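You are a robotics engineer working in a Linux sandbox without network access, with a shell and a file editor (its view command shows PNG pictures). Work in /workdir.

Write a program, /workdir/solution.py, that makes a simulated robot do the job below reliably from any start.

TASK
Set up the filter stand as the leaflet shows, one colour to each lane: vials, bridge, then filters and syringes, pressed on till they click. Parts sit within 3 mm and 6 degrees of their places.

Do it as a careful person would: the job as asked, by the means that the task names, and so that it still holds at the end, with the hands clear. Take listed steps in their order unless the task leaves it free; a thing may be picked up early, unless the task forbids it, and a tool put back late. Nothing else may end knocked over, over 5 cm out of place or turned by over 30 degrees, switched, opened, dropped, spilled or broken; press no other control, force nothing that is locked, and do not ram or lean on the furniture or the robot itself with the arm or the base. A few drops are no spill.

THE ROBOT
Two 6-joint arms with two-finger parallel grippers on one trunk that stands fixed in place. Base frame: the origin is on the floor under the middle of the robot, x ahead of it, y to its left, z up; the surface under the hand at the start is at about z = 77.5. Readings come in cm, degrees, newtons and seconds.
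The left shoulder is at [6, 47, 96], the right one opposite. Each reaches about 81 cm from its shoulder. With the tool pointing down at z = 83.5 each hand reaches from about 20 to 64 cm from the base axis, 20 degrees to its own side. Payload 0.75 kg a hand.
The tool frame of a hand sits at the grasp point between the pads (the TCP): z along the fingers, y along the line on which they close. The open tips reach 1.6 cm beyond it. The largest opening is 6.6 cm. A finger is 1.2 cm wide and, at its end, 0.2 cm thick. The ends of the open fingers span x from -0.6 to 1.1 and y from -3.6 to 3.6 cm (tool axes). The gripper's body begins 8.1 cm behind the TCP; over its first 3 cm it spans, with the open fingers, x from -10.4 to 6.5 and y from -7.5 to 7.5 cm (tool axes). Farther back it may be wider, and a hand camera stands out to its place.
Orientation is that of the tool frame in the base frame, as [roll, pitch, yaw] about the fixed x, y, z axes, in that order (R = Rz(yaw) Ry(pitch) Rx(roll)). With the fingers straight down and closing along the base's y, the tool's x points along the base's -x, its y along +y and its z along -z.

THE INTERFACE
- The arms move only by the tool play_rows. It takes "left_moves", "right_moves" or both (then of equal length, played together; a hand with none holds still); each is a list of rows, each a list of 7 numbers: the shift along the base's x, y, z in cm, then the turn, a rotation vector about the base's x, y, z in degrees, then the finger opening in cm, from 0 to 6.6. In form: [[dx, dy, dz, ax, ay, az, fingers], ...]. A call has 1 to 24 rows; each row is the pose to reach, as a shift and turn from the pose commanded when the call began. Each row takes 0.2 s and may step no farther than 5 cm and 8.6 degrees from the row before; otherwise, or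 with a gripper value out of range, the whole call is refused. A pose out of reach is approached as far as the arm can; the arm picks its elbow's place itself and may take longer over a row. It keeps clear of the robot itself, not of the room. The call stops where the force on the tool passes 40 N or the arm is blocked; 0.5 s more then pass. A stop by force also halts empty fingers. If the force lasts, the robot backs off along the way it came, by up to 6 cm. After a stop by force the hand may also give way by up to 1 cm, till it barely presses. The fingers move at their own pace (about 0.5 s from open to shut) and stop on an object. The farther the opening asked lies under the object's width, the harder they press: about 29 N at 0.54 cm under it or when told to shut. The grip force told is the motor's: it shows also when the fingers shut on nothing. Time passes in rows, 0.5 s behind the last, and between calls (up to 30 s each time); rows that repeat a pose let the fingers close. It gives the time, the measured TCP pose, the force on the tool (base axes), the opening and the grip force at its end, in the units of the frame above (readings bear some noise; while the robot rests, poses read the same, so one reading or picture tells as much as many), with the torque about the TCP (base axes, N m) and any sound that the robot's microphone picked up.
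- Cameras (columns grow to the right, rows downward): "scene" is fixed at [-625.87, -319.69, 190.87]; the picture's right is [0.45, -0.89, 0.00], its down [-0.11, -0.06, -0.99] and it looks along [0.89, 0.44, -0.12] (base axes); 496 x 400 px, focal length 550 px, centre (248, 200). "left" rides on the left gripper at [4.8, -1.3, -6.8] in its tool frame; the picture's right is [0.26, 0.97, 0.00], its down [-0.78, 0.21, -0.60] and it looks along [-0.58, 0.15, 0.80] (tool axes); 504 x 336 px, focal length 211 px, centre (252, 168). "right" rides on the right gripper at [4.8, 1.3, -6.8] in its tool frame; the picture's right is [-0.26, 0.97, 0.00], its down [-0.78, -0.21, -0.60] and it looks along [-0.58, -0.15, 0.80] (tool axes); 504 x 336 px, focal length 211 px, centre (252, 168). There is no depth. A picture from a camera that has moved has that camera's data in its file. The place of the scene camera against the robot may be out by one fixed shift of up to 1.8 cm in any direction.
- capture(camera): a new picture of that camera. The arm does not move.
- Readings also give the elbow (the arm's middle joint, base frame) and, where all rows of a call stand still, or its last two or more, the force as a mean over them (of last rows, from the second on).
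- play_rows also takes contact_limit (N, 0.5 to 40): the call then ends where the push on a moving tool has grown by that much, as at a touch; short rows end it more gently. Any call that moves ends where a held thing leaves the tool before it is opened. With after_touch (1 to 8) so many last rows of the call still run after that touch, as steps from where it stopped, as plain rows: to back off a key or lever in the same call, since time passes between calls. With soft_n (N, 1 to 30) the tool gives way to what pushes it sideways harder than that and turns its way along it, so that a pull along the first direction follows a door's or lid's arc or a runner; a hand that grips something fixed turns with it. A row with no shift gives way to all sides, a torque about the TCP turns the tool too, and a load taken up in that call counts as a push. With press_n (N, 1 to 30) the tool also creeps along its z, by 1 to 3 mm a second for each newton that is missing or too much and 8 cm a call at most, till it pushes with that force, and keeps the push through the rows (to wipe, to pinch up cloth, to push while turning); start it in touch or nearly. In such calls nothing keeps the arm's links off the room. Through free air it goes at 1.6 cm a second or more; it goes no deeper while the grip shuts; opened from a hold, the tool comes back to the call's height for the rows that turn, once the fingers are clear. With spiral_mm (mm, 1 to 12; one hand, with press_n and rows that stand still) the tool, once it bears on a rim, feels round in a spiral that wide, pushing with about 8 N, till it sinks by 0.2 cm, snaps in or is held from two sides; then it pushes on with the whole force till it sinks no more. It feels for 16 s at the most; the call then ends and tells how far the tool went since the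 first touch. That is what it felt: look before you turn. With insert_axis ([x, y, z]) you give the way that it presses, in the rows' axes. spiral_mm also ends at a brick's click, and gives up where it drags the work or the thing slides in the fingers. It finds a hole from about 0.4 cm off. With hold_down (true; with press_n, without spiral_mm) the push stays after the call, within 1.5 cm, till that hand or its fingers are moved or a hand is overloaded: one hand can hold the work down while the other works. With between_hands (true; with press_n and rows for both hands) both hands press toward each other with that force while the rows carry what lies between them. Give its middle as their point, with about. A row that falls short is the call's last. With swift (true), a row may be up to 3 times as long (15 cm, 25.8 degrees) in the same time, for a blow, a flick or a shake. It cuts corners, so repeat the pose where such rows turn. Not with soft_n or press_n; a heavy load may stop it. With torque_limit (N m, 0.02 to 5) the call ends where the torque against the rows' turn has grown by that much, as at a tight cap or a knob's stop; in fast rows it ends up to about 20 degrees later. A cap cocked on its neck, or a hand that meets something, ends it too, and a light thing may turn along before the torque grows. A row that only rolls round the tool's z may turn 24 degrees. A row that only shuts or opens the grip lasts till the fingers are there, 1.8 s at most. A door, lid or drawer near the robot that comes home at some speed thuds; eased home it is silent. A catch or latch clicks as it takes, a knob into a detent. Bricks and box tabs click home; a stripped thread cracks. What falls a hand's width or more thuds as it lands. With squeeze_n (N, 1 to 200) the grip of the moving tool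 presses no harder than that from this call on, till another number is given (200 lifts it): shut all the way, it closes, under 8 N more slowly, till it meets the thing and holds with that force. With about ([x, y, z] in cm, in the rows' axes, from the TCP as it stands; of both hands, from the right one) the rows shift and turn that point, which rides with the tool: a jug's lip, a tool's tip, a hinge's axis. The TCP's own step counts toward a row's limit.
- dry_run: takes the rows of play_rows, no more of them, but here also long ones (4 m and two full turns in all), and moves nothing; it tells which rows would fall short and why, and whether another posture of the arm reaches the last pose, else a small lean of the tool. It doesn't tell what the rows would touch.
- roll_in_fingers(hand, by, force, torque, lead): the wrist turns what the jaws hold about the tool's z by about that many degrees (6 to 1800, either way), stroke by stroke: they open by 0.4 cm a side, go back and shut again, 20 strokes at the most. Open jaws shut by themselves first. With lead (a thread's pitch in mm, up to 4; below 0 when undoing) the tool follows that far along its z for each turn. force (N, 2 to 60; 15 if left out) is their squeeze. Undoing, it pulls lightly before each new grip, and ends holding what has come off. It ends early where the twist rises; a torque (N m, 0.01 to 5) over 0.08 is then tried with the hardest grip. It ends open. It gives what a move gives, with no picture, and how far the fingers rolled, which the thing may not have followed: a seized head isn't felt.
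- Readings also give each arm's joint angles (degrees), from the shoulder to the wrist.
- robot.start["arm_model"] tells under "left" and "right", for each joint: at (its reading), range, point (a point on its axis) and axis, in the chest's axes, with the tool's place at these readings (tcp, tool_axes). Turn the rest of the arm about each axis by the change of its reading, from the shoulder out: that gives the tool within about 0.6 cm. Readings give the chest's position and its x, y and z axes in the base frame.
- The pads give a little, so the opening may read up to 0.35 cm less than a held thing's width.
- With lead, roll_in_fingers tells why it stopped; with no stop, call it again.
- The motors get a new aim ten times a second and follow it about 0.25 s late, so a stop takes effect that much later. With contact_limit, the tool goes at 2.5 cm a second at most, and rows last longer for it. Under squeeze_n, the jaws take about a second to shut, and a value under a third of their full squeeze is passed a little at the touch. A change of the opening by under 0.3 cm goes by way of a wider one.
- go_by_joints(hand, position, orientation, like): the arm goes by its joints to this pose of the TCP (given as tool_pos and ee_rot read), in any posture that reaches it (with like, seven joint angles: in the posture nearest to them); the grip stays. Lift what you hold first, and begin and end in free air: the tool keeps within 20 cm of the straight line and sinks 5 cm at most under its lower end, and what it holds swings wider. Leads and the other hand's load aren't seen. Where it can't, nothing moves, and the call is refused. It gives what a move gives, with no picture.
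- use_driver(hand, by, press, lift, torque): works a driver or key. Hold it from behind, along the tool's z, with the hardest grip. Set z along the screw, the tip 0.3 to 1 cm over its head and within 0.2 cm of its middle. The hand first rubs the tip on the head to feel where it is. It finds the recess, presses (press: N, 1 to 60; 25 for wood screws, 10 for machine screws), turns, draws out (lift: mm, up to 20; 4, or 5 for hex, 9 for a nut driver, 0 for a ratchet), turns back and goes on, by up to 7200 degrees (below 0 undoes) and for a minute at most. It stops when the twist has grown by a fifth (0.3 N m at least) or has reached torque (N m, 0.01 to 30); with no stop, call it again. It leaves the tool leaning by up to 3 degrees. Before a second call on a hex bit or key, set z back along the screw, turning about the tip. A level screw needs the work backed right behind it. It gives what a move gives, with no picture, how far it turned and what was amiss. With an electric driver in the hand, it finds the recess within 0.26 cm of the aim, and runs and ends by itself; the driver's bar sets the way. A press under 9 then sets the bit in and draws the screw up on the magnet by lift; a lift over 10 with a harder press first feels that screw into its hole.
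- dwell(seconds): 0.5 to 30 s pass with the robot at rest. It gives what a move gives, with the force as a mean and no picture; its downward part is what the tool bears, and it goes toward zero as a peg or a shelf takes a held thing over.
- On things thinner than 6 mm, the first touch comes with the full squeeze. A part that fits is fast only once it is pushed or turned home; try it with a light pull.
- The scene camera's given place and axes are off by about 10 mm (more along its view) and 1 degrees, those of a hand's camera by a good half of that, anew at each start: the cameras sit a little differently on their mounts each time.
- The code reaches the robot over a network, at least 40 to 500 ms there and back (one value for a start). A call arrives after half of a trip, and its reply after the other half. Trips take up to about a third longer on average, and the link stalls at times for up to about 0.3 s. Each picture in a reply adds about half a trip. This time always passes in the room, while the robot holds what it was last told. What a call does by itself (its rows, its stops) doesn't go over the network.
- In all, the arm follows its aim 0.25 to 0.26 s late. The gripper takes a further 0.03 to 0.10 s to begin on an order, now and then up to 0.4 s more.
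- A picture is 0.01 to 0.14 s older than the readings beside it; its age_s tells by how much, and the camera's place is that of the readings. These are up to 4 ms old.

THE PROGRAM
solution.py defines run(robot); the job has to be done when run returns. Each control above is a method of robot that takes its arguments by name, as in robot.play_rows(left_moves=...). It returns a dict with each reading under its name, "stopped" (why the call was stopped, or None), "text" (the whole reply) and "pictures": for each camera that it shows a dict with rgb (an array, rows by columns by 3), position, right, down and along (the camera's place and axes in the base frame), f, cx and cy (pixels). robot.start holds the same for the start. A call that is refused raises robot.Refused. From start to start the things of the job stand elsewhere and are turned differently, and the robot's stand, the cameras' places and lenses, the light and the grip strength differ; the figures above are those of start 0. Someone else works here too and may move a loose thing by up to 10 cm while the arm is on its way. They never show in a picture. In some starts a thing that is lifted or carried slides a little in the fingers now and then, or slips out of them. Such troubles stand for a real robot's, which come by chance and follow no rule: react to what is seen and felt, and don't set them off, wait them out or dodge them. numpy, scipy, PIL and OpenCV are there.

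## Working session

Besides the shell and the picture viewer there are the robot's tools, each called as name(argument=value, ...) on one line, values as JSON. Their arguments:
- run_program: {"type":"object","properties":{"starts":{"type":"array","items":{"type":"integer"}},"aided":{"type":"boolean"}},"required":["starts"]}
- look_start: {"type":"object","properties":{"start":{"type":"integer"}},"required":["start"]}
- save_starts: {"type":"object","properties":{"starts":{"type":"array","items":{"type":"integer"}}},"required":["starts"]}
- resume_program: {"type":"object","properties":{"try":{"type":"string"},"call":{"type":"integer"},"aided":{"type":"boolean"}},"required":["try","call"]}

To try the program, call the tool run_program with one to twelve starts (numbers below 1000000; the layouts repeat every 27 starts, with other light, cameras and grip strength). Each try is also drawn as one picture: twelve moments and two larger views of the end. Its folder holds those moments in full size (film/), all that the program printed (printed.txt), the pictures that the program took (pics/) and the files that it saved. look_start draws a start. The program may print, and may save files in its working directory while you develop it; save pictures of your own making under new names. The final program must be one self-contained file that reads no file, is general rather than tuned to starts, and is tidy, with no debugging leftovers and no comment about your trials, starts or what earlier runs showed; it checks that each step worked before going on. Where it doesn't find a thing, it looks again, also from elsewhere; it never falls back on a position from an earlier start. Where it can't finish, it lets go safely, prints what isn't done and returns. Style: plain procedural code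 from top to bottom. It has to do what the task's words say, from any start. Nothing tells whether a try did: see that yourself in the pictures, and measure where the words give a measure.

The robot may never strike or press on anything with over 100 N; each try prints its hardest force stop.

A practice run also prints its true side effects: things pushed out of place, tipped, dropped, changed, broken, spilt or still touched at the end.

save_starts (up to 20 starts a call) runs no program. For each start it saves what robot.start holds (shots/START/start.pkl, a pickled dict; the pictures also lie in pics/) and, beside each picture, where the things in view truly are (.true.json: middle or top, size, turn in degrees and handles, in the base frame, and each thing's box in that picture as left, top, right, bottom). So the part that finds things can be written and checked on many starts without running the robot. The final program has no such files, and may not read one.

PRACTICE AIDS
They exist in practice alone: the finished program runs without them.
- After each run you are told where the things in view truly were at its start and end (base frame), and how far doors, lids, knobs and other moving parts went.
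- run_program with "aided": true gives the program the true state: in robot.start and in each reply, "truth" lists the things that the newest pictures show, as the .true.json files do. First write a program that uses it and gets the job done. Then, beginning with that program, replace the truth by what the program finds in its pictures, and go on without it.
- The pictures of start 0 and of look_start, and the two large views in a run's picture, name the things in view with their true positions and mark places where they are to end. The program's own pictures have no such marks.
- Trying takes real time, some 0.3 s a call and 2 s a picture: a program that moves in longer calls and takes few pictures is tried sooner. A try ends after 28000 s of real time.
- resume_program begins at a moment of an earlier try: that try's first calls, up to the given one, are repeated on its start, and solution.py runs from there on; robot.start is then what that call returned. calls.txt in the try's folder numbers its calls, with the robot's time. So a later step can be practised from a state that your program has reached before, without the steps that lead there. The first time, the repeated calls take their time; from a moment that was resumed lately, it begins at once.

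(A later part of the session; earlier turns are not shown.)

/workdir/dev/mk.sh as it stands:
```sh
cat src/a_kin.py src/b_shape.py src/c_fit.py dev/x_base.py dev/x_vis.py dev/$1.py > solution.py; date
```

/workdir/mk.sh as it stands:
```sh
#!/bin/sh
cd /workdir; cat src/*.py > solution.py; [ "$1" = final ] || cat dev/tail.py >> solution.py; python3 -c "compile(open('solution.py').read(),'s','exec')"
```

```bash
cd /workdir && ./mk.sh && wc -l src/*.py && cat src/a_kin.py src/b_shape.py
```

```text
  115 src/a_kin.py
  184 src/b_shape.py
  108 src/c_fit.py
  148 src/d_move.py
  383 src/e_world.py
  287 src/f_plan.py
  316 src/g_job.py
 1541 total
import heapq
import itertools
import re

import numpy as np
import cv2
from scipy.spatial import ConvexHull, cKDTree
from scipy.spatial.transform import Rotation as Rot

SIDE = {'left': 1.0, 'right': -1.0}
UPPER, CRANK, FORE, HAND = 30.0, 5.955, 30.0, 19.975
LONG = float(np.hypot(UPPER, CRANK))
LIMITS = np.array([[-170, 170], [-100, 68], [8, 172], [-168, 168], [-100, 121], [-168, 168]])
TABLE = 77.5
UP = np.array([0.0, 0.0, 1.0])
EYE = np.eye(3)


def rz(a):
    c, s = np.cos(np.radians(a)), np.sin(np.radians(a))
    return np.array([[c, -s, 0], [s, c, 0], [0, 0, 1.0]])


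def ry(a):
    c, s = np.cos(np.radians(a)), np.sin(np.radians(a))
    return np.array([[c, 0, s], [0, 1.0, 0], [-s, 0, c]])


def turn(v):
    return cv2.Rodrigues(np.radians(np.asarray(v, float)))[0]


def unturn(R):
    return Rot.from_matrix(R).as_rotvec(degrees=True)


def wrap(a):
    return (a + 180) % 360 - 180


def norm(v):
    return float(np.linalg.norm(v))


def bearing(v):
    return float(np.degrees(np.arctan2(v[1], v[0])))


def shoulder(h):
    return np.array([6.0, 47 * SIDE[h], 96.0])


def tool_rot(az, tilt):
    """Fingers leaning by tilt from straight down toward the bearing az, closing level."""
    return rz(az) @ ry(-tilt) @ np.diag([-1.0, 1.0, -1.0])


def chain(h, q):
    """TCP, tool axes, and the points and axes of the six joints."""
    s = -SIDE[h]
    R0 = rz(s * q[0])
    R1 = R0 @ ry(q[1])
    R2 = R1 @ ry(q[2])
    R3 = R2 @ rz(s * q[3])
    R = R3 @ ry(q[4]) @ rz(s * q[5])
    base = shoulder(h)
    elbow = base + R1 @ [CRANK, 0, UPPER]
    wrist = elbow + FORE * R2[:, 2]
    points = np.array([base, base, elbow, wrist, wrist, wrist])
    axes = np.array([s * UP, R0[:, 1], R0[:, 1], s * R2[:, 2], R3[:, 1], s * R[:, 2]])
    return wrist + HAND * R[:, 2], R, points, axes


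def jacobian(h, q):
    """Shift (cm) and turn (degrees) of the tool for a degree of each joint."""
    p, R, points, axes = chain(h, q)
    return np.vstack([np.radians(np.cross(axes, p - points)).T, axes.T])


def joints(h, p, R):
    s = -SIDE[h]
    w = p - R[:, 2] * HAND - shoulder(h)
    az = bearing(w)
    bend = np.arccos(np.clip((w @ w - LONG ** 2 - FORE ** 2) / (2 * LONG * FORE), -1, 1))
    crank = np.degrees(np.arctan2(CRANK, UPPER))
    q1 = np.degrees(np.arctan2(np.hypot(w[0], w[1]), w[2])
                    - np.arctan2(FORE * np.sin(bend), LONG + FORE * np.cos(bend))) - crank
    q2 = np.degrees(bend) + crank
    M = (rz(az) @ ry(q1 + q2)).T @ R
    a, c = bearing(M[:, 2]), bearing([-M[2, 0], M[2, 1]])
    b = np.degrees(np.arccos(np.clip(M[2, 2], -1, 1)))
    return np.array([s * az, q1, q2, s * a, b, s * c])


def loads(h, q):
    """How much of the arm's weight bears on each joint."""
    p, R, points, axes = chain(h, q)
    arm = p - 12 * R[:, 2] - points
    return (axes[:, 1] * arm[:, 0] - axes[:, 0] * arm[:, 1]) / [1, 50, 30, 8, 8, 8]


def true_pose(h, q, cal):
    """Where the jaws really are at the joint readings q: offsets, sag, base shift, jaw offset."""
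    p, R = chain(h, q + cal[:6] + cal[6:12] * loads(h, q))[:2]
    return p + cal[12:15] + R @ cal[15:18], R @ turn(cal[18:21])


def aim(h, p, R, cal):
    """The joint readings at which the jaws really are at p, R."""
    a, A = p, R
    for _ in range(4):
        q = joints(h, a, A)
        b, B = true_pose(h, q, cal)
        a, A = a + p - b, R @ B.T @ A
    return joints(h, a, A)


# ---------------------------------------------------------------- shapes of the things

COLOURS = ['red', 'yellow', 'green', 'blue']
BRIGHT, DARK = 4, 5
CHANNELS = np.array([[.92, -.58, -.58], [.42, .42, -1.08], [-.58, .92, -.58], [-.68, -.48, .92],
                     [1 / 3, 1 / 3, 1 / 3], [-1 / 3, -1 / 3, -1 / 3]], np.float32)
D = dict(pitch=5.0, slot=5.2, pin=11.3, plate=1.9, sa=12.83, sb=4.82, well=1.49, pw=1.6, py0=-4.3, py1=-2.1,
         deck=2.82, ba=12.61, bb=1.61, bw=1.6, bh=1.4, eye=.43, port=3.6,
         vr=1.42, v0=1.33, v1=4.52, fr=1.645, f0=1.0, f1=1.9, ff=.09, fz=1.9, fw=1.05, f2=2.8,
         sr=.875, s0=4.874, s1=8.455, rod=.54, s2=9.3, s3=11.877, thumb=.928, s4=12.11,
         pr=.764, p0=3.694, br=.852, b0=.986, tr=.213, t0=.07, ka=10.62, kb=3.22, fb=2.0, yb=4.8)
LANES = (np.arange(4) - 1.5) * D['pitch']
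SLOTS = (np.arange(4) - 1.5) * D['slot']


def hull(points):
    """A convex solid: its planes, middle, radius and points."""
    points = np.array(points, float)
    middle = (points.min(0) + points.max(0)) / 2
    planes = np.unique(ConvexHull(points).equations.round(6), axis=0)
    return planes, middle, np.linalg.norm(points - middle, axis=1).max(), points


def span(a, b):
    return np.linspace(a, b, 2 + int(norm(np.subtract(b, a))))


def hexahedron(corners):
    corners = np.array(corners, float)
    wires = [span(corners[i], corners[i + k]) for k in (1, 2, 4) for i in range(8) if not i & k]
    return (*hull(corners)[:3], np.concatenate(wires))


def box(a, b, z0, z1, x=0.0, y=0.0):
    return hexahedron([[x + i * a, y + j * b, z] for i in (-1, 1) for j in (-1, 1) for z in (z0, z1)])


def rod(r, z0, z1, x=0.0):
    return hull([[x + r * np.cos(a), r * np.sin(a), z] for a in np.arange(16) * np.pi / 8 for z in span(z0, z1)])


def cloud(solids):
    points = np.concatenate([solid[3] for solid in solids])
    return points[np.unique(np.round(points / .7), axis=0, return_index=True)[1]]


SOLIDS = {
    'stand': [box(12.85, 4.85, 0, 1.88)] + [rod(r, 1.9, z, x) for x in (-11.3, 11.3) for r, z in ((.75, 7.2), (.4, 10.1))],
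    'bridge': [box(12.6, 1.6, 2.0, 2.82)] + [box(1.3, 1.6, 0, 2.0, x) for x in (-11.3, 11.3)] + [rod(.5, 2.8, 3.6, x) for x in LANES],
    'vial': [rod(1.4, 1.4, 4.5), rod(1.4, 0, 5.7)],
    'filter': [rod(1.57, 1.15, 1.9), rod(.5, 1.8, 2.8), rod(.2, 0, 1.0)],
    'syringe': [rod(.84, 4.9, 8.4), rod(.44, 8.2, 12.0), rod(.8, 12.0, 12.1), rod(.7, 1.2, 3.7), rod(1.3, 8.8, 9.05),
                rod(.84, 1.1, 4.9), rod(.2, 0, 1.0)],
    'filter block': [box(10.6, 3.2, 0, 2.0)],
    'syringe block': [box(10.6, 3.2, 0, 4.8)],
    'monitor': [box(18.3, 2.8, 4.5, 36.3, 0, 2.3), box(10, 9.5, 0, 2.5, 0, 4.5)],
}
CLOUDS = {kind: cloud(solids) for kind, solids in SOLIDS.items()}


def side(a, b, n, inward, channel):
    """Edge samples: points, tangents, the way into the feature, and the colour channel it shows in."""
    a, b = np.array(a, float), np.array(b, float)
    t = .12 + .76 * (np.arange(n) + .5) / n
    return a + t[:, None] * (b - a), np.tile((b - a) / norm(b - a), (n, 1)), np.tile(np.array(inward, float), (n, 1)), np.full(n, channel)


def frame(x0, x1, y0, y1, z, channel, n=6, m=6):
    return [side([x0, y0, z], [x1, y0, z], n, [0, 1, 0], channel), side([x0, y1, z], [x1, y1, z], n, [0, -1, 0], channel),
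            side([x0, y0, z], [x0, y1, z], m, [1, 0, 0], channel), side([x1, y0, z], [x1, y1, z], m, [-1, 0, 0], channel)]


def ring(x, z, r, n, channel, way=1):
    a = np.arange(n) * 2 * np.pi / n
    u = np.c_[np.cos(a), np.sin(a), 0 * a]
    return [x, 0, z] + r * u, np.cross(UP, u), -way * u, np.full(n, channel)


def drum(r, z0, z1, channel, eye, n=40, m=8, ends=(0, 1), capped=True):
    """The outline of an upright cylinder, or of a mere sleeve, as seen from eye."""
    out = []
    for end in ends:
        z = (z0, z1)[end]
        P, T, I, K = ring(0, z, r, n, channel)
        wall = ((P - eye) * I).sum(1) > 0
        cap = capped and (eye[2] > z if end else eye[2] < z)
        I = I if cap else np.tile(UP * (-1 if end else 1), (n, 1))
        out.append([v[wall != cap] for v in (P, T, I, K)])
    d = np.hypot(eye[0], eye[1])
    for s in (-1, 1) if d > 1.05 * r else ():
        a = np.arctan2(eye[1], eye[0]) + s * np.arccos(r / d)
        u = np.array([np.cos(a), np.sin(a), 0])
        out.append(side(r * u + z0 * UP, r * u + z1 * UP, m, -u, channel))
    return out


def rounded(parts, fillet, eye):
    """An outline grown by the radius of its rounded edges."""
    P, T, I, K = (np.concatenate(v) for v in zip(*parts))
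    n = np.cross(T, P - eye)
    n *= -np.sign((n * I).sum(1))[:, None] / np.linalg.norm(n, axis=1, keepdims=True)
    return [(P + fillet * n, T, -n, K)]


def slab(a, b, z, eye):
    """The outline of a white block on the dark table."""
    out = []
    for u, v in (([a, 0, 0], [0, b, 0]), ([-a, 0, 0], [0, b, 0]), ([0, b, 0], [a, 0, 0]), ([0, -b, 0], [a, 0, 0])):
        u, v = np.array(u), np.array(v)
        near = (eye - u) @ u > 0
        lift = 0 if near else z
        out.append(side(u - v + lift * UP, u + v + lift * UP, int(2.5 * norm(v)), UP if near else -u / norm(u), BRIGHT))
    return out


def outline(kind, colour, eye):
    if kind == 'stand':
        parts = frame(-D['sa'], D['sa'], -D['sb'], D['sb'], D['plate'], BRIGHT, 24, 10)
        for k, x in enumerate(LANES):
            parts += frame(x - D['pw'], x + D['pw'], D['py0'], D['py1'], D['plate'] + .04, k)
            parts.append(ring(x, D['plate'], D['well'], 20, DARK))
    elif kind == 'bridge':
        parts = frame(-D['ba'], D['ba'], -D['bb'], D['bb'], D['deck'], BRIGHT, 24, 4)
        parts += [ring(x, D['deck'], D['eye'], 12, DARK) for x in (-D['pin'], D['pin'])]
        for k, x in enumerate(LANES):
            parts += frame(x - D['bw'], x + D['bw'], -D['bh'], D['bh'], D['deck'] + .02, k)
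    elif kind == 'vial':
        parts = drum(D['vr'], D['v0'], D['v1'], colour, eye, 48, 12, capped=False)
    elif kind == 'filter':
        parts = rounded(drum(D['fr'] - D['ff'], D['f0'] + D['ff'], D['f1'] - D['ff'], colour, eye, 56, 3), D['ff'], eye)
        if eye[2] > D['f1'] + .15 * np.hypot(eye[0], eye[1]):
            parts.append(ring(0, D['fz'], D['fw'], 24, colour, -1))
    elif kind == 'syringe':
        parts = drum(D['sr'], D['s0'], D['s1'], colour, eye, 24, 14, (0, 1) if eye[2] < D['s1'] else (0,), False)
        parts += drum(D['rod'], D['s2'], D['s3'], colour, eye, 0, 10, ())
        parts += drum(D['thumb'], D['s3'], D['s4'], colour, eye, 28, 1)
        parts += drum(D['pr'], D['p0'], 4.5, DARK, eye, 20, 0, (0,), False)
        parts += drum(D['br'], D['b0'], 4.5, BRIGHT, eye, 24, 12, (0,), False)
        parts += drum(D['tr'], D['t0'], .7, BRIGHT, eye, 10, 3, (0,), False)
    else:
        z, r = (D['fb'], .6) if kind == 'filter block' else (D['yb'], .98)
        parts = slab(D['ka'], D['kb'], z, eye) + [ring(x, z, r, 16, DARK) for x in SLOTS]
    return [np.concatenate(v) for v in zip(*parts)]


def finger_corners(opening, s, back):
    """Inner and outer corners of one finger, so far behind its end, in the jaw frame."""
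    y = opening / 2
    return np.array([[x, s * (y + w), 1.51 - back] for x in (-.249 - .357 * back, .74 + .202 * back)
                     for w in (.007 + .099 * back, .192 + .436 * back)])


def fingers(opening, length):
    return [hexahedron(np.r_[finger_corners(opening, s, 0), finger_corners(opening, s, length)]) for s in (-1, 1)]


def finger_outline(opening):
    parts = []
    for s in (-1, 1):
        tip, mid, far = (finger_corners(opening, s, back) for back in (0, 4.2, 5.5))
        if opening > 2.5:
            parts += [side(tip[0], far[0], 24, [.3, s, 0], DARK), side(tip[0], tip[2], 8, [0, s, -1], DARK)]
        parts.append(side(tip[3], mid[3], 24, [-1, 0, -.2], DARK))
    return [np.concatenate(v) for v in zip(*parts)]


def hidden(eye, points, solids, slack):
    """Which points lie behind one of the solids, these grown by slack."""
    out = np.zeros(len(points), bool)
    rays = points - eye
    length = (rays ** 2).sum(1)
    for planes, middle, radius, _ in solids:
        t = np.clip(rays @ (middle - eye) / length, 0, 1)
        near = np.flatnonzero(((eye + t[:, None] * rays - middle) ** 2).sum(1) < (radius + max(slack, 0)) ** 2)
        if len(near):
            gap = planes[:, :3] @ eye + planes[:, 3] - slack
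            rate = rays[near] @ planes[:, :3].T
            t = -gap / np.where(abs(rate) < 1e-9, 1e-9, rate)
            enter = np.where(rate <= -1e-9, t, 0).max(1)
            leave = np.where(rate > -1e-9, t, 1).min(1)
            out[near] |= np.maximum(enter, 0) < np.minimum(leave, 1 - .25 / np.sqrt(length[near]))
    return out
```

```bash
cd /workdir && cat src/c_fit.py src/d_move.py
```

```text
# ---------------------------------------------------------------- fitting shapes to pictures

EDGE_BIAS = .15


def project(Y, lens):
    return Y[:, :2] / np.maximum(Y[:, 2:], .3) * lens[0] + lens[1:]


def in_picture(u, depth, margin=4):
    return (depth > 1) & (u[:, 0] > margin) & (u[:, 0] < 503 - margin) & (u[:, 1] > margin) & (u[:, 1] < 335 - margin)


def edge_normals(edges, t, R, lens):
    P, T, I = (v @ R.T for v in edges[:3])
    P = P + t
    u = project(P, lens)
    along, inward = project(P + .01 * T, lens) - u, project(P + .01 * I, lens) - u
    n = np.c_[along[:, 1], -along[:, 0]]
    n /= np.linalg.norm(n, axis=1, keepdims=True) + 1e-12
    return P, u, n * -np.sign((n * inward).sum(1))[:, None]


def peak(values, weights):
    """Where each row has its weighted maximum, between the samples, and how high that is."""
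    j = np.argmax((values * weights)[:, 1:-1], 1) + 1
    k = np.arange(len(j))
    a, b, c = values[k, j - 1], values[k, j], values[k, j + 1]
    return j + np.clip(.5 * (a - c) / np.minimum(a - 2 * b + c, -1e-6), -1, 1), np.where((b >= a) & (b >= c), b, 0)


def edge_offsets(img, u, n, channel, width):
    """How far out along each normal the feature's edge lies (px), by its colour and by its light, and its strength."""
    s = np.arange(-width - 3, width + 3.01, .5)
    at = (u[:, None] + n[:, None] * s[None, :, None]).astype(np.float32)
    across = np.c_[-n[:, 1], n[:, 0]].astype(np.float32)
    profile = sum(cv2.remap(img, at[..., 0] + k * across[:, :1], at[..., 1] + k * across[:, 1:], cv2.INTER_CUBIC,
                            borderMode=cv2.BORDER_REPLICATE) for k in (-.7, 0, .7)) / 3
    coded, linear = (v[:, :-4] + 2 * v[:, 1:-3] - 2 * v[:, 3:-1] - v[:, 4:] for v in (profile / 4, profile ** 2))
    s = s[2:-2]
    drop = np.einsum('nsk,nk->ns', coded, CHANNELS[channel])
    j, strength = peak(drop, np.exp(-.5 * (s / (width + .5)) ** 2) * (abs(s) <= width + .01))
    near = abs(np.arange(len(s)) - j[:, None]) <= 2.5
    step = (linear * near[..., None]).sum(1)
    exact, height = peak(np.einsum('nsk,nk->ns', linear, step), near)
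    return s[0] + .5 * j, s[0] + .5 * np.where(height > 0, exact, j), strength


def pose_gap(a, b):
    """The shift (cm) and turn (degrees) from pose a to pose b, in a's axes."""
    return np.r_[(b[0] - a[0]) @ a[1], np.degrees(cv2.Rodrigues(a[1].T @ b[1])[0].ravel())]


def nudge(a, d):
    return a[0] + a[1] @ d[:3], a[1] @ turn(d[3:])


def compose(a, b):
    return a[0] + a[1] @ b[0], a[1] @ b[1]


def invert(a):
    return -a[0] @ a[1], a[1].T


def carry(b):
    """How a nudge of a pose shows in the pose b that rides on it."""
    A = np.zeros((6, 6))
    A[:3, :3] = A[3:, 3:] = b[1].T
    A[:3, 3:] = b[1].T @ np.radians(np.cross(EYE, b[0]).T)
    return A


def edge_slopes(edges, rel, lens):
    """Where edge samples show, their outward normals, and how far a nudge of the pose moves them out (px)."""
    P, u, n = edge_normals(edges, *rel, lens)
    z = np.maximum(P[:, 2:], .3)
    g = (np.c_[n, -(n * P[:, :2]).sum(1, keepdims=True) / z] * lens[0] / z) @ rel[1]
    return u, n, np.c_[g, np.radians(np.cross(edges[0], g))], in_picture(u, P[:, 2])


def fit(pic, edges_at, rel, cov, width, prior=None):
    """Moves the pose rel (thing in camera) till the edges lie on the picture's. Gives None if too little shows."""
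    prior = rel if prior is None else prior
    firm = np.linalg.inv(cov)
    widths = np.r_[np.geomspace(width, 1.5, int(2.5 + 2.5 * np.log(width))), 1.5]
    for step, width in enumerate(widths):
        if step in (0, len(widths) // 2):
            edges = edges_at(rel)
            if len(edges[0]) < 12:
                return None
        u, n, J, seen = edge_slopes(edges, rel, pic['lens'])
        rough, off, strength = edge_offsets(pic['img'], u, n, edges[3], width)
        w = (seen & (strength > 4)) / (1 + (off / (.3 * width)) ** 2) ** 2 / max(.45, .3 * width) ** 2
        J = np.c_[J, edges[3][:, None] == np.arange(6)]
        A, b = J.T @ (J * w[:, None]), J.T @ (w * off)
        bias = A[:6, 6:] / (np.diag(A)[6:] + EDGE_BIAS ** -2)
        info, pull = A[:6, :6] - bias @ A[6:, :6], b[:6] - bias @ b[6:]
        last = rel
        rel = nudge(rel, np.linalg.solve(info + firm, pull - firm @ pose_gap(prior, rel)))
    if seen.sum() < 12:
        return None
    good = seen & (strength > 4) & (abs(rough) < max(1, .05 * pic['lens'][0] / norm(rel[0])))
    tinted = seen & (edges[3] < BRIGHT)
    return dict(rel=rel, at=last, info=info, pull=pull, count=int(good.sum()), share=good.sum() / seen.sum(),
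                tinted=int(tinted.sum()), match=good[tinted if tinted.sum() > 8 else seen].mean())


# ---------------------------------------------------------------- driving the arms

ROBOT = {}
ARMS = {'left': {}, 'right': {}}
SOUNDS = []


def read_pose(reply, h):
    return np.array(reply[h + '_tool_pos'], float), Rot.from_euler('xyz', reply[h + '_ee_rot'], degrees=True).as_matrix()


def note(reply):
    for h, arm in ARMS.items():
        arm.update(q=joints(h, *read_pose(reply, h)), opening=reply[h + '_opening'])
    SOUNDS.extend(re.findall('snap|click|pop|thud', str(reply.get('heard'))))


def jaw(h):
    return true_pose(h, ARMS[h]['q'], ARMS[h]['cal'])


def friction(h, q):
    """How far each joint sags from its command, and the half width of the band in which it sticks."""
    p, R, points, axes = chain(h, q)
    reach = norm((p - 12 * R[:, 2] - points[0])[:2]) - 33
    low = np.array([-.2, -.1 + .02 * reach, 0, -.1, -.15, -.1])
    high = np.array([.2, 1.4 + .06 * reach, .85, .1, .25, .1])
    return (low + high) / 2, (high - low) / 2


def between(h, a, b, shift, angle):
    """Joint steps from a to b, none of which moves the tool by more than shift or angle."""
    n = max(1, int(np.ceil(abs(b - a).max() / 12)))
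    while True:
        path = [a + (b - a) * k / n for k in range(n + 1)]
        poses = [chain(h, q)[:2] for q in path]
        gaps = np.array([pose_gap(u, v) for u, v in zip(poses, poses[1:])])
        worst = max(np.linalg.norm(gaps[:, :3], axis=1).max() / shift, np.linalg.norm(gaps[:, 3:], axis=1).max() / angle)
        if worst <= 1:
            return path[1:]
        n = max(n + 1, int(n * worst))


def play(h, commands):
    """Plays joint commands as rows. Gives False if the arm was stopped on its way."""
    arm = ARMS[h]
    path = [q for a, b in zip([arm['command']] + commands, commands) for q in between(h, a, b, 4.8, 8.3)]
    for i in range(0, len(path), 24):
        p0, R0 = chain(h, arm['command'])[:2]
        poses = [chain(h, q)[:2] for q in path[i:i + 24]]
        rows = [[float(v) for v in (*(p - p0), *unturn(R @ R0.T), arm['grip'])] for p, R in poses]
        reply = ROBOT['it'].play_rows(**{h + '_moves': rows})
        note(reply)
        arm['command'] = path[i:i + 24][-1]
        if reply['stopped'] or 'out of reach' in reply['text'] or norm(read_pose(reply, h)[0] - poses[-1][0]) > 9:
            arm.update(command=arm['q'].copy(), lead=np.zeros(6), exact=False)
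            return False
    return True


def follow(h, path):
    """Takes the arm through these joint readings, commanding ahead by sag and friction."""
    arm = ARMS[h]
    commands = []
    for last, q in zip([arm['q']] + path, path):
        arm['lead'] = np.clip(arm['lead'] + (q - last) / .06, -1, 1)
        sag, band = friction(h, q)
        commands.append(q - sag + arm['lead'] * band)
    return play(h, commands + commands[-1:])


def straight(h, start, goal, step):
    """Joint readings along the straight line between two poses of the jaws."""
    gap = pose_gap(start, goal)
    n = int(np.ceil(max(norm(gap[:3]) / step, norm(gap[3:]) / 5, .1)))
    return [aim(h, *nudge(start, gap * k / n), ARMS[h]['cal']) for k in range(1, n + 1)]


def glide(h, goal, step=1.5):
    return follow(h, straight(h, jaw(h), goal, step))


def synchronise(h):
    """Makes the commanded pose known again, which it isn't at the start or after a stop."""
    arm = ARMS[h]
    q = arm['q'] - friction(h, arm['q'])[0]
    p, R = chain(h, q)[:2]
    try:
        reply = ROBOT['it'].go_by_joints(hand=h, position=p.tolist(), like=np.insert(q, 2, 0).tolist(),
                                         orientation=Rot.from_matrix(R).as_euler('xyz', degrees=True).tolist())
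    except ROBOT['it'].Refused:
        return
    note(reply)
    arm.update(command=q, lead=np.zeros(6), exact=not reply['stopped'])


def inch(h, dq, rows=2):
    """A small step of single joints from the last command; the others rest amid their friction."""
    arm = ARMS[h]
    lead = np.where(abs(dq) > .02, np.sign(dq), 0)
    start = arm['command'] + (lead - arm['lead']) * friction(h, arm['q'])[1] * [.8, .85, .58, .8, .8, .8]
    arm['lead'] = lead
    return play(h, [start + dq * k / rows for k in range(1, rows + 1)] + [start + dq])


def levers(h, point):
    """How far a point that rides with the tool goes for a degree of each joint."""
    p, R, points, axes = chain(h, ARMS[h]['q'])
    return np.radians(np.cross(axes, point - points)).T


def centre(h, offset, spot, tolerance):
    """Brings a point given in the jaw frame over a spot, where the shoulder alone will lower it."""
    for _ in range(5):
        p, R = jaw(h)
        point = p + R @ offset
        J = levers(h, point)
        miss = spot - point
        miss = miss[:2] - J[:2, 1] * miss[2] / J[2, 1]
        if norm(miss) < tolerance:
            return True
        A = J[:2, [0, 2]] - np.outer(J[:2, 1], J[2, [0, 2]]) / J[2, 1]
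        dq = np.linalg.solve(A.T @ A + .004 * np.eye(2), A.T @ miss)
        dq = np.clip(dq * (abs(dq) * np.linalg.norm(A, axis=0) > .5 * tolerance), -.5, .5) * [.9, .75]
        if not inch(h, np.array([dq[0], 0, dq[1], 0, 0, 0])):
            break
    return False


def sink(h, depth):
    """Lowers the tool by the shoulder alone, which pushes straight down and not aside."""
    dq = depth / -levers(h, jaw(h)[0])[2, 1]
    return inch(h, np.array([0, dq, 0, 0, 0, 0]), int(np.ceil(depth / .2)))


def swung(h, pose, rise):
    """The pose from which the shoulder alone lowers the jaws by rise to the given one."""
    q = aim(h, *pose, ARMS[h]['cal'])
    return true_pose(h, q - [0, np.degrees(rise / norm((pose[0] - shoulder(h))[:2])), 0, 0, 0, 0], ARMS[h]['cal'])


def set_grip(h, opening):
    ARMS[h]['grip'] = opening
    inch(h, np.zeros(6), 3)
    if opening > 0 and abs(ARMS[h]['opening'] - opening) > .3:
        inch(h, np.zeros(6), 3)
```

```bash
cd /workdir && cat src/e_world.py
```

```text
# ---------------------------------------------------------------- what is known of arms and things

PARTS = [colour + ' ' + kind for kind in ('vial', 'filter', 'syringe') for colour in COLOURS]
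NAMES = ['stand', 'bridge'] + PARTS + ['filter block', 'syringe block', 'monitor']
SIZE = 2 * 27 + 6 * len(NAMES)
ORIGIN = np.zeros(3), EYE
CAL_SIGMA = np.r_[[2.5] * 6, .01, .7, .7, .5, .5, .2, .6, .6, .4, [.06] * 3, [.15] * 3]
SHAPE_SIGMA = np.array([.012, .012, .012, .06, .06, .06])
THINGS = {}
COV = np.zeros((SIZE, SIZE))


def reset_belief(states, sigma):
    COV[states] = COV[:, states] = 0
    COV[states, states] = np.diag(np.square(sigma))


def put(name, on, pose, sigma):
    """Takes a thing to be at this pose on the table (None), on another thing or in a hand."""
    THINGS[name].update(on=on, pose=pose)
    reset_belief(THINGS[name]['states'], sigma)


def known(kinds=None):
    return [name for name, thing in THINGS.items() if thing['pose'] is not None and (kinds is None or thing['kind'] in kinds)]


def where(name):
    if name is None:
        return ORIGIN
    if name in ARMS:
        return jaw(name)
    return compose(where(THINGS[name]['on']), THINGS[name]['pose'])


def root(name):
    """The hand that carries a thing, or else the thing at the bottom of its stack."""
    return name if name in ARMS or THINGS[name]['on'] is None else root(THINGS[name]['on'])


def slope(name, q=None):
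    """How the pose of a thing, or of a hand at the readings q, depends on all that is estimated."""
    H = np.zeros((6, SIZE))
    if name in ARMS:
        arm = ARMS[name]
        q = arm['q'] if q is None else q
        back = np.kron(np.eye(2), true_pose(name, q, arm['cal'])[1].T)
        J = back @ jacobian(name, q + arm['cal'][:6])
        H[:, arm['states']] = np.c_[J, J * loads(name, q), back[:, :3], np.eye(6)]
    elif name is not None:
        H = carry(THINGS[name]['pose']) @ slope(THINGS[name]['on'])
        H[:, THINGS[name]['states']] = np.eye(6)
    return H


def camera(pic):
    arm = ARMS[pic['hand']]
    return compose(true_pose(pic['hand'], pic['q'], arm['cal']), arm['camera'])


def camera_slope(pic):
    arm = ARMS[pic['hand']]
    H = carry(arm['camera']) @ slope(pic['hand'], pic['q'])
    H[:, arm['camera states']] = np.eye(6)
    return H


def relation(pic, name):
    rel = compose(invert(camera(pic)), where(name))
    return rel, slope(name) - carry(rel) @ camera_slope(pic)


def age(pic):
    """The part of the jaws' offset that no model explains fades as the posture changes."""
    arm = ARMS[pic['hand']]
    keep = np.exp(-.02 - norm(pic['q'] - arm['last seen']) / 50)
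    states = slice(arm['states'].stop - 6, arm['states'].stop)
    arm['cal'][15:] *= keep
    COV[states] *= keep
    COV[:, states] *= keep
    COV[states, states] += np.diag((1 - keep ** 2) * CAL_SIGMA[15:] ** 2)
    arm['last seen'] = pic['q']


def weigh(pic, name, found):
    """The Kalman step that a fit asks for: its change of the state and of the covariance, and how surprising it is."""
    rel, H = relation(pic, name)
    PH = COV @ H.T
    gap = pose_gap(rel, found['at'])
    if THINGS[name]['colour'] is not None:
        gap[5] = 0
    doubt = SHAPE_SIGMA + np.radians(norm(gap[3:])) * np.repeat([norm(gap[:3]), norm(gap[3:])], 3)
    damping = np.eye(6) + found['info'] @ (H @ PH + np.diag(doubt ** 2))
    force = np.linalg.solve(damping, found['pull'] + found['info'] @ gap)
    return PH @ force, PH @ np.linalg.solve(damping, found['info']) @ PH.T, force @ H @ PH @ force


def absorb(step, shrink):
    for arm in ARMS.values():
        arm['cal'] += step[arm['states']]
        arm['camera'] = nudge(arm['camera'], step[arm['camera states']])
    for name in known():
        THINGS[name]['pose'] = nudge(THINGS[name]['pose'], step[THINGS[name]['states']])
    COV[:] -= (shrink + shrink.T) / 2


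# ---------------------------------------------------------------- finding things in pictures

HUES = [(3, 18), (47, 20), (131, 35), (219, 25)]
REST = {'stand': 0, 'bridge': 0, 'vial': 0, 'filter': 1.0, 'syringe': .8}
TINT = {'vial': (D['v0'], D['vr'], 9), 'filter': (D['f0'], D['fr'], 4.5), 'syringe': (D['s0'], D['sr'], 8)}
PATCH = {'stand': (-3.2, 1.94), 'bridge': (0, 2.84)}
OPAQUE = {'vial': 1, 'syringe': 4}
BARE, BARE_CORNER = np.zeros((34, 100), bool), np.array([26, -40])


def shot_pose(shot):
    axes = np.array([shot['right'], shot['down'], shot['along']]).T
    return np.array(shot['position'], float), Rot.from_matrix(axes).as_matrix()


def picture(h, shot):
    img = np.asarray(shot['rgb'], np.float32)
    lens = np.array([shot['f'], shot['cx'] - .5, shot['cy'] - .5])
    hue, saturation, value = cv2.split(cv2.cvtColor(cv2.GaussianBlur(img, (0, 0), .7) / 255, cv2.COLOR_RGB2HSV))
    blobs = []
    for colour, (middle, width) in enumerate(HUES):
        mask = (abs(wrap(hue - middle)) < width) & (saturation > .36) & (saturation * value > .09)
        n, labels, stats = cv2.connectedComponentsWithStats(mask.astype(np.uint8))[:3]
        for k in np.flatnonzero(stats[1:, 4] > 12) + 1:
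            pixels = np.argwhere(labels == k)[:, ::-1]
            blobs.append((colour, np.c_[(pixels - lens[1:]) / lens[0], np.ones(len(pixels))]))
    q = joints(h, *compose(shot_pose(shot), invert(ARMS[h]['mount'])))
    return dict(hand=h, img=img, lens=lens, blobs=blobs, fingers=fingers(ARMS[h]['opening'], 7.5), q=q)


def find_fingers(h, pics):
    """Learns how the camera sits on the hand from the open fingers in its pictures."""
    arm = ARMS[h]
    mean = dict(pics[0], img=np.mean([pic['img'] for pic in pics], 0))
    grey = cv2.GaussianBlur(np.log(mean['img'].mean(2) + 10), (0, 0), 1)
    edges, rel = finger_outline(arm['opening']), invert(arm['mount'])
    P, u, n = edge_normals(edges, *rel, mean['lens'])
    across = np.arange(-1.8, 1.85, .12)
    shifts = np.array([[x, y, z] for z in np.arange(-2.7, 2.8, .3) for x in across for y in across])
    u = project((P + shifts[:, None]).reshape(-1, 3), mean['lens']).reshape(len(shifts), -1, 2)
    outside, inside = (cv2.remap(grey, (u + k * n).astype(np.float32), None, cv2.INTER_LINEAR, borderMode=cv2.BORDER_REPLICATE)
                       for k in (3, -3))
    shift = shifts[np.clip(outside - inside, -.5, .5).mean(1).argmax()]
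    cov = carry(rel) @ np.diag([.3, .3, .8, .36, .36, .36]) @ carry(rel).T
    found = fit(mean, lambda _: edges, (rel[0] + shift, rel[1]), cov, 8, rel)
    if found and found['share'] > .4:
        rel, cov = found['rel'], np.linalg.inv(found['info'] + np.linalg.inv(cov))
    arm['camera'] = invert(rel)
    arm['camera cov'] = carry(arm['camera']) @ cov @ carry(arm['camera']).T + np.diag([.02 ** 2] * 3 + [.05 ** 2] * 3)


def viewer(pic, name):
    """A function that gives the edges of a thing which nothing hides, at any pose in this picture."""
    thing, back = THINGS[name], invert(camera(pic))
    kind = thing['kind']
    others = [(compose(back, where(other)), SOLIDS[THINGS[other]['kind']]) for other in known() if other != name]

    def edges_at(rel):
        eye = invert(rel)[0]
        edges = outline(kind, thing['colour'], eye)
        P = edges[0] @ rel[1].T + rel[0]
        keep = in_picture(project(P, pic['lens']), P[:, 2])
        if kind == 'syringe' and thing['on'] not in ARMS:
            keep &= edges[3] < BRIGHT
        keep[keep] = ~hidden(eye, edges[0][keep], SOLIDS[kind][:OPAQUE.get(kind)], -.06)
        for pose, solids in [(invert(ARMS[pic['hand']]['camera']), pic['fingers'])] + others:
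            if keep.any():
                keep[keep] = ~hidden(-pose[0] @ pose[1], (P[keep] - pose[0]) @ pose[1], solids, .06)
        return [v[keep] for v in edges]
    return edges_at


def guesses(pic, name):
    """Poses at which a thing would explain coloured spots of the picture."""
    thing, (eye, axes) = THINGS[name], camera(pic)
    kind, out, spots = thing['kind'], [], []
    for colour, rays in pic['blobs']:
        rays = rays @ axes.T
        if kind in PATCH:
            ray, z, radius, area = rays.mean(0), TABLE + PATCH[kind][1], 0, 5.5
        elif colour == thing['colour']:
            ray = rays[np.argmin(rays[:, 2] / np.linalg.norm(rays, axis=1))]
            z, radius, area = TABLE + REST[kind] + TINT[kind][0], *TINT[kind][1:]
        else:
            continue
        depth = (z - eye[2]) / min(ray[2], -1e-3)
        spot = eye + depth * ray + radius * np.r_[ray[:2], 0] / norm(ray[:2])
        if 15 < spot[0] < 85 and abs(spot[1]) < 85 and .15 < len(rays) * (depth / pic['lens'][0]) ** 2 / norm(ray) / area < 2.5:
            spots.append((colour, spot))
    if kind not in PATCH:
        return [(np.r_[spot[:2], TABLE + REST[kind]], EYE) for colour, spot in spots]
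    for (i, a), (j, b) in sorted(((a, b) for a in spots for b in spots if a[0] < b[0]), key=lambda v: v[0][0] - v[1][0]):
        scale = (LANES[j] - LANES[i]) / max(norm(b - a), .1)
        R = rz(bearing(b - a))
        p = eye + ((a + b) / 2 - eye) * (scale if j - i > 1 else 1) - R @ [(LANES[i] + LANES[j]) / 2, *PATCH[kind]]
        if .75 < scale < 1.3 and all(norm(p - other[0]) > 4 or norm(R - other[1]) > .3 for other in out):
            out.append((p, R))
    return out


def convincing(found, match=.48):
    return found is not None and found['match'] > match and found['share'] > .35 and found['count'] >= 16


def looseness(name):
    """How far a thing that merely stands somewhere may be from where it is thought to be."""
    kind = THINGS[name]['kind']
    if kind in TINT:
        return np.array([5, 5, .3 if kind == 'vial' else .05, .7, .7, .01])
    return np.array([5, 5, .03, .1, .1, 20])


def candidates(pic, name, near=None):
    """All good fits of a thing to the picture, if need be only within near cm of its last place."""
    view, H, edges_at, out = camera(pic), camera_slope(pic), viewer(pic, name), []
    for pose in guesses(pic, name):
        rel = compose(invert(view), pose)
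        cov = carry(rel) @ H @ COV @ H.T @ carry(rel).T
        if near is not None and norm((pose[0] - where(name)[0])[:2]) > near + 3 * np.sqrt(cov[0, 0] + cov[1, 1]):
            continue
        level = compose(invert(view), (np.r_[pose[0][:2], TABLE + REST[THINGS[name]['kind']]], pose[1]))
        width = np.clip(pic['lens'][0] / norm(rel[0]) * (1.5 if THINGS[name]['kind'] in PATCH else .7), 3.5, 14)
        found = fit(pic, edges_at, rel, cov + np.diag(looseness(name) ** 2), width, level)
        if convincing(found, .55) and found['tinted'] >= 40:
            found.update(pose=compose(view, found['rel']), score=found['count'] * found['match'] ** 4)
            out.append(found)
    return out


def track(pic, name):
    """Refines the belief by a thing that shows where it is expected. Gives None if it can't show there at all."""
    rel, H = relation(pic, name)
    cov = H @ COV @ H.T + np.diag(SHAPE_SIGMA ** 2)
    edges_at = viewer(pic, name)
    edges = edges_at(rel)
    if len(edges[0]) < 24:
        return None
    J = edge_slopes(edges, rel, pic['lens'])[2]
    blur = np.sqrt(np.einsum('ni,ij,nj->n', J, cov, J).max())
    found = fit(pic, edges_at, rel, cov, np.clip(2.5 * blur + 1.5, 3, pic['lens'][0] / norm(rel[0]) + 3))
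    if convincing(found):
        step, shrink, surprise = weigh(pic, name, found)
        if surprise < 30:
            absorb(step, shrink)
            explain(pic, edges, found['rel'])
            return True
    return False


def explain(pic, edges, rel):
    """Takes the coloured spots that belong to a thing out of those that are still to be explained."""
    P = edges[0] @ rel[1].T + rel[0]
    for colour in range(4):
        u = (P[:, :2] / P[:, 2:])[edges[3] == colour].astype(np.float32)
        if len(u) > 2:
            rim = cv2.convexHull(u)
            pic['blobs'] = [(k, rays) for k, rays in pic['blobs']
                            if k != colour or cv2.pointPolygonTest(rim, rays[:, :2].mean(0).tolist(), False) < 0]


def refind(pic, name, near):
    """Looks for a standing thing round its last place, and takes it as moved only if nothing else explains it."""
    found = max(candidates(pic, name, near), key=lambda f: f['score'], default=None)
    if found is None:
        return False
    if weigh(pic, name, found)[2] > 30 or (THINGS[name]['colour'] is None and abs(pose_gap(where(name), found['pose'])[5]) > 20):
        put(name, None, upright(found['pose'], name), looseness(name))
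    absorb(*weigh(pic, name, found)[:2])
    return True


def upright(pose, name):
    return np.r_[pose[0][:2], TABLE + REST[THINGS[name]['kind']]], rz(bearing(pose[1][:, 0]))


def discover(name, pics):
    """Places a thing where most pictures agree on it."""
    found = [(f, pic) for pic in pics for f in candidates(pic, name)]
    support = [sum(g['score'] for g, _ in found if norm(g['pose'][0] - f['pose'][0]) < 3) + f['score'] for f, _ in found]
    if found:
        best, pic = found[int(np.argmax(support))]
        put(name, None, upright(best['pose'], name), looseness(name))
        age(pic)
        absorb(*weigh(pic, name, best)[:2])
    return bool(found)


def place_block(kind):
    """The block lies under the row of parts that stand in it."""
    spots = np.array([where(name)[0] for name in known([kind])])
    if len(spots) > 1:
        along = np.linalg.svd(spots[:, :2] - spots[:, :2].mean(0))[2][0]
        offsets = spots[:, :2] @ along
        middle = spots[:, :2].mean(0) + along * ((offsets.min() + offsets.max()) / 2 - offsets.mean())
        put(kind + ' block', None, (np.r_[middle, TABLE], rz(bearing(along))), [.3, .3, .03, .1, .1, 2])


def screen_rays(pic):
    """Eye and direction of rays through a picture, each with 1 where it meets dark blue and -1 where something else."""
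    img = cv2.resize(pic['img'], None, fx=1 / 8, fy=1 / 8, interpolation=cv2.INTER_AREA) + 1
    light = img.mean(2) / np.percentile(img.mean(2), 95)
    blue = img[..., 2] / img[..., :2].mean(2)
    blue = (blue > 1.14 * np.median(blue[light > .25])) & (light > .14) & (light < .4) & (img[..., 0] > .75 * img[..., 1])
    signs = np.where(cv2.morphologyEx(blue.astype(np.uint8), cv2.MORPH_OPEN, np.ones((2, 2), np.uint8)), 1, np.where(light > .3, -1, 0))
    cells, (eye, axes) = np.argwhere(signs), camera(pic)
    rays = np.c_[(8 * cells[:, ::-1] + 3.5 - pic['lens'][1:]) / pic['lens'][0], np.ones(len(cells))] @ axes.T
    return np.c_[np.tile(eye, (len(rays), 1)), rays, signs[tuple(cells.T)]]


def place_monitor(pics):
    """Lays the monitor's screen over the dark blue in the pictures."""
    sights = [rays for rays in map(screen_rays, pics) if (rays[:, 6] > 0).sum() > 10]
    if not sights:
        return
    eyes, rays, signs = np.split(np.concatenate(sights), [3, 6], 1)
    best = 0, np.array([55.0, 0, TABLE]), -90
    for reach, step, sweep in (((24, 90), 3, range(-60, 61, 10)), ((6, 6), 1, range(-18, 19, 3)), ((2, 2), .4, range(-5, 6))):
        middle, yaw = best[1:]
        for R in [rz(yaw + angle) for angle in sweep]:
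            E, V, slides = (eyes - middle) @ R, rays @ R, np.arange(-reach[1], reach[1] + .1, step)
            for y in np.arange(-reach[0], reach[0] + .1, step):
                t = (y - E[:, 1]) / V[:, 1]
                level = (t > 0) & (abs(E[:, 2] + t * V[:, 2] - 20.5) < 12.5)
                scores = (abs((E[:, 0] + t * V[:, 0])[level] - slides[:, None]) < 15) @ signs[level, 0]
                if scores.max() > best[0]:
                    best = scores.max(), middle + R @ [slides[scores.argmax()], y, 0], bearing(R[:, 0])
    if best[0] > .4 * (signs > 0).sum():
        put('monitor', None, (best[1], rz(best[2])), np.zeros(6))


def map_table(pics):
    """Marks the square centimetres of the table that show bare in front of the fingers."""
    cells = np.argwhere(np.ones_like(BARE))
    votes = np.zeros(len(cells))
    for pic in pics:
        eye, axes = camera(pic)
        Y = (np.c_[cells + BARE_CORNER, np.full(len(cells), TABLE)] - eye) @ axes
        u = project(Y, pic['lens'])
        seen = in_picture(u, Y[:, 2]) & (u[:, 1] < 115)
        if seen.sum() > 200:
            column, row = u[seen].astype(int).T
            light = pic['img'][row, column].max(1)
            votes[seen] += np.where(light < 1.7 * np.percentile(light, 30), 1, -.6)
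    BARE[:] = cv2.erode((votes > 0).reshape(BARE.shape).astype(np.uint8), np.ones((3, 3), np.uint8))


def study(pics):
    """Finds the things in a round of pictures, and with them the errors of the arms."""
    for name in ['stand', 'bridge'] + PARTS:
        if THINGS[name]['pose'] is not None or discover(name, pics):
            for pic in sorted(pics, key=lambda pic: norm(relation(pic, name)[0][0])):
                age(pic)
                if track(pic, name) is False:
                    found = max(candidates(pic, name, 1), key=lambda f: f['score'], default=None)
                    if found and weigh(pic, name, found)[2] < 30:
                        absorb(*weigh(pic, name, found)[:2])


def begin_belief():
    for arm in ARMS.values():
        reset_belief(arm['states'], CAL_SIGMA)
        reset_belief(arm['camera states'], np.zeros(6))
        COV[arm['camera states'], arm['camera states']] = arm['camera cov']


def begin(start):
    note(start)
    for k, (h, arm) in enumerate(ARMS.items()):
        mount = compose(invert(read_pose(start, h)), shot_pose(start['pictures'][h]))
        arm.update({'command': arm['q'].copy(), 'lead': np.zeros(6), 'exact': False, 'grip': 6.6, 'cal': np.zeros(21),
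                    'mount': mount, 'camera': mount, 'last seen': arm['q'],
                    'states': slice(27 * k, 27 * k + 21), 'camera states': slice(27 * k + 21, 27 * k + 27)})
    for k, name in enumerate(NAMES):
        colour, kind = (COLOURS.index(name.split()[0]), name.split()[1]) if name in PARTS else (None, name)
        THINGS[name] = dict(kind=kind, colour=colour, pose=None, on=None, states=slice(54 + 6 * k, 60 + 6 * k))
```

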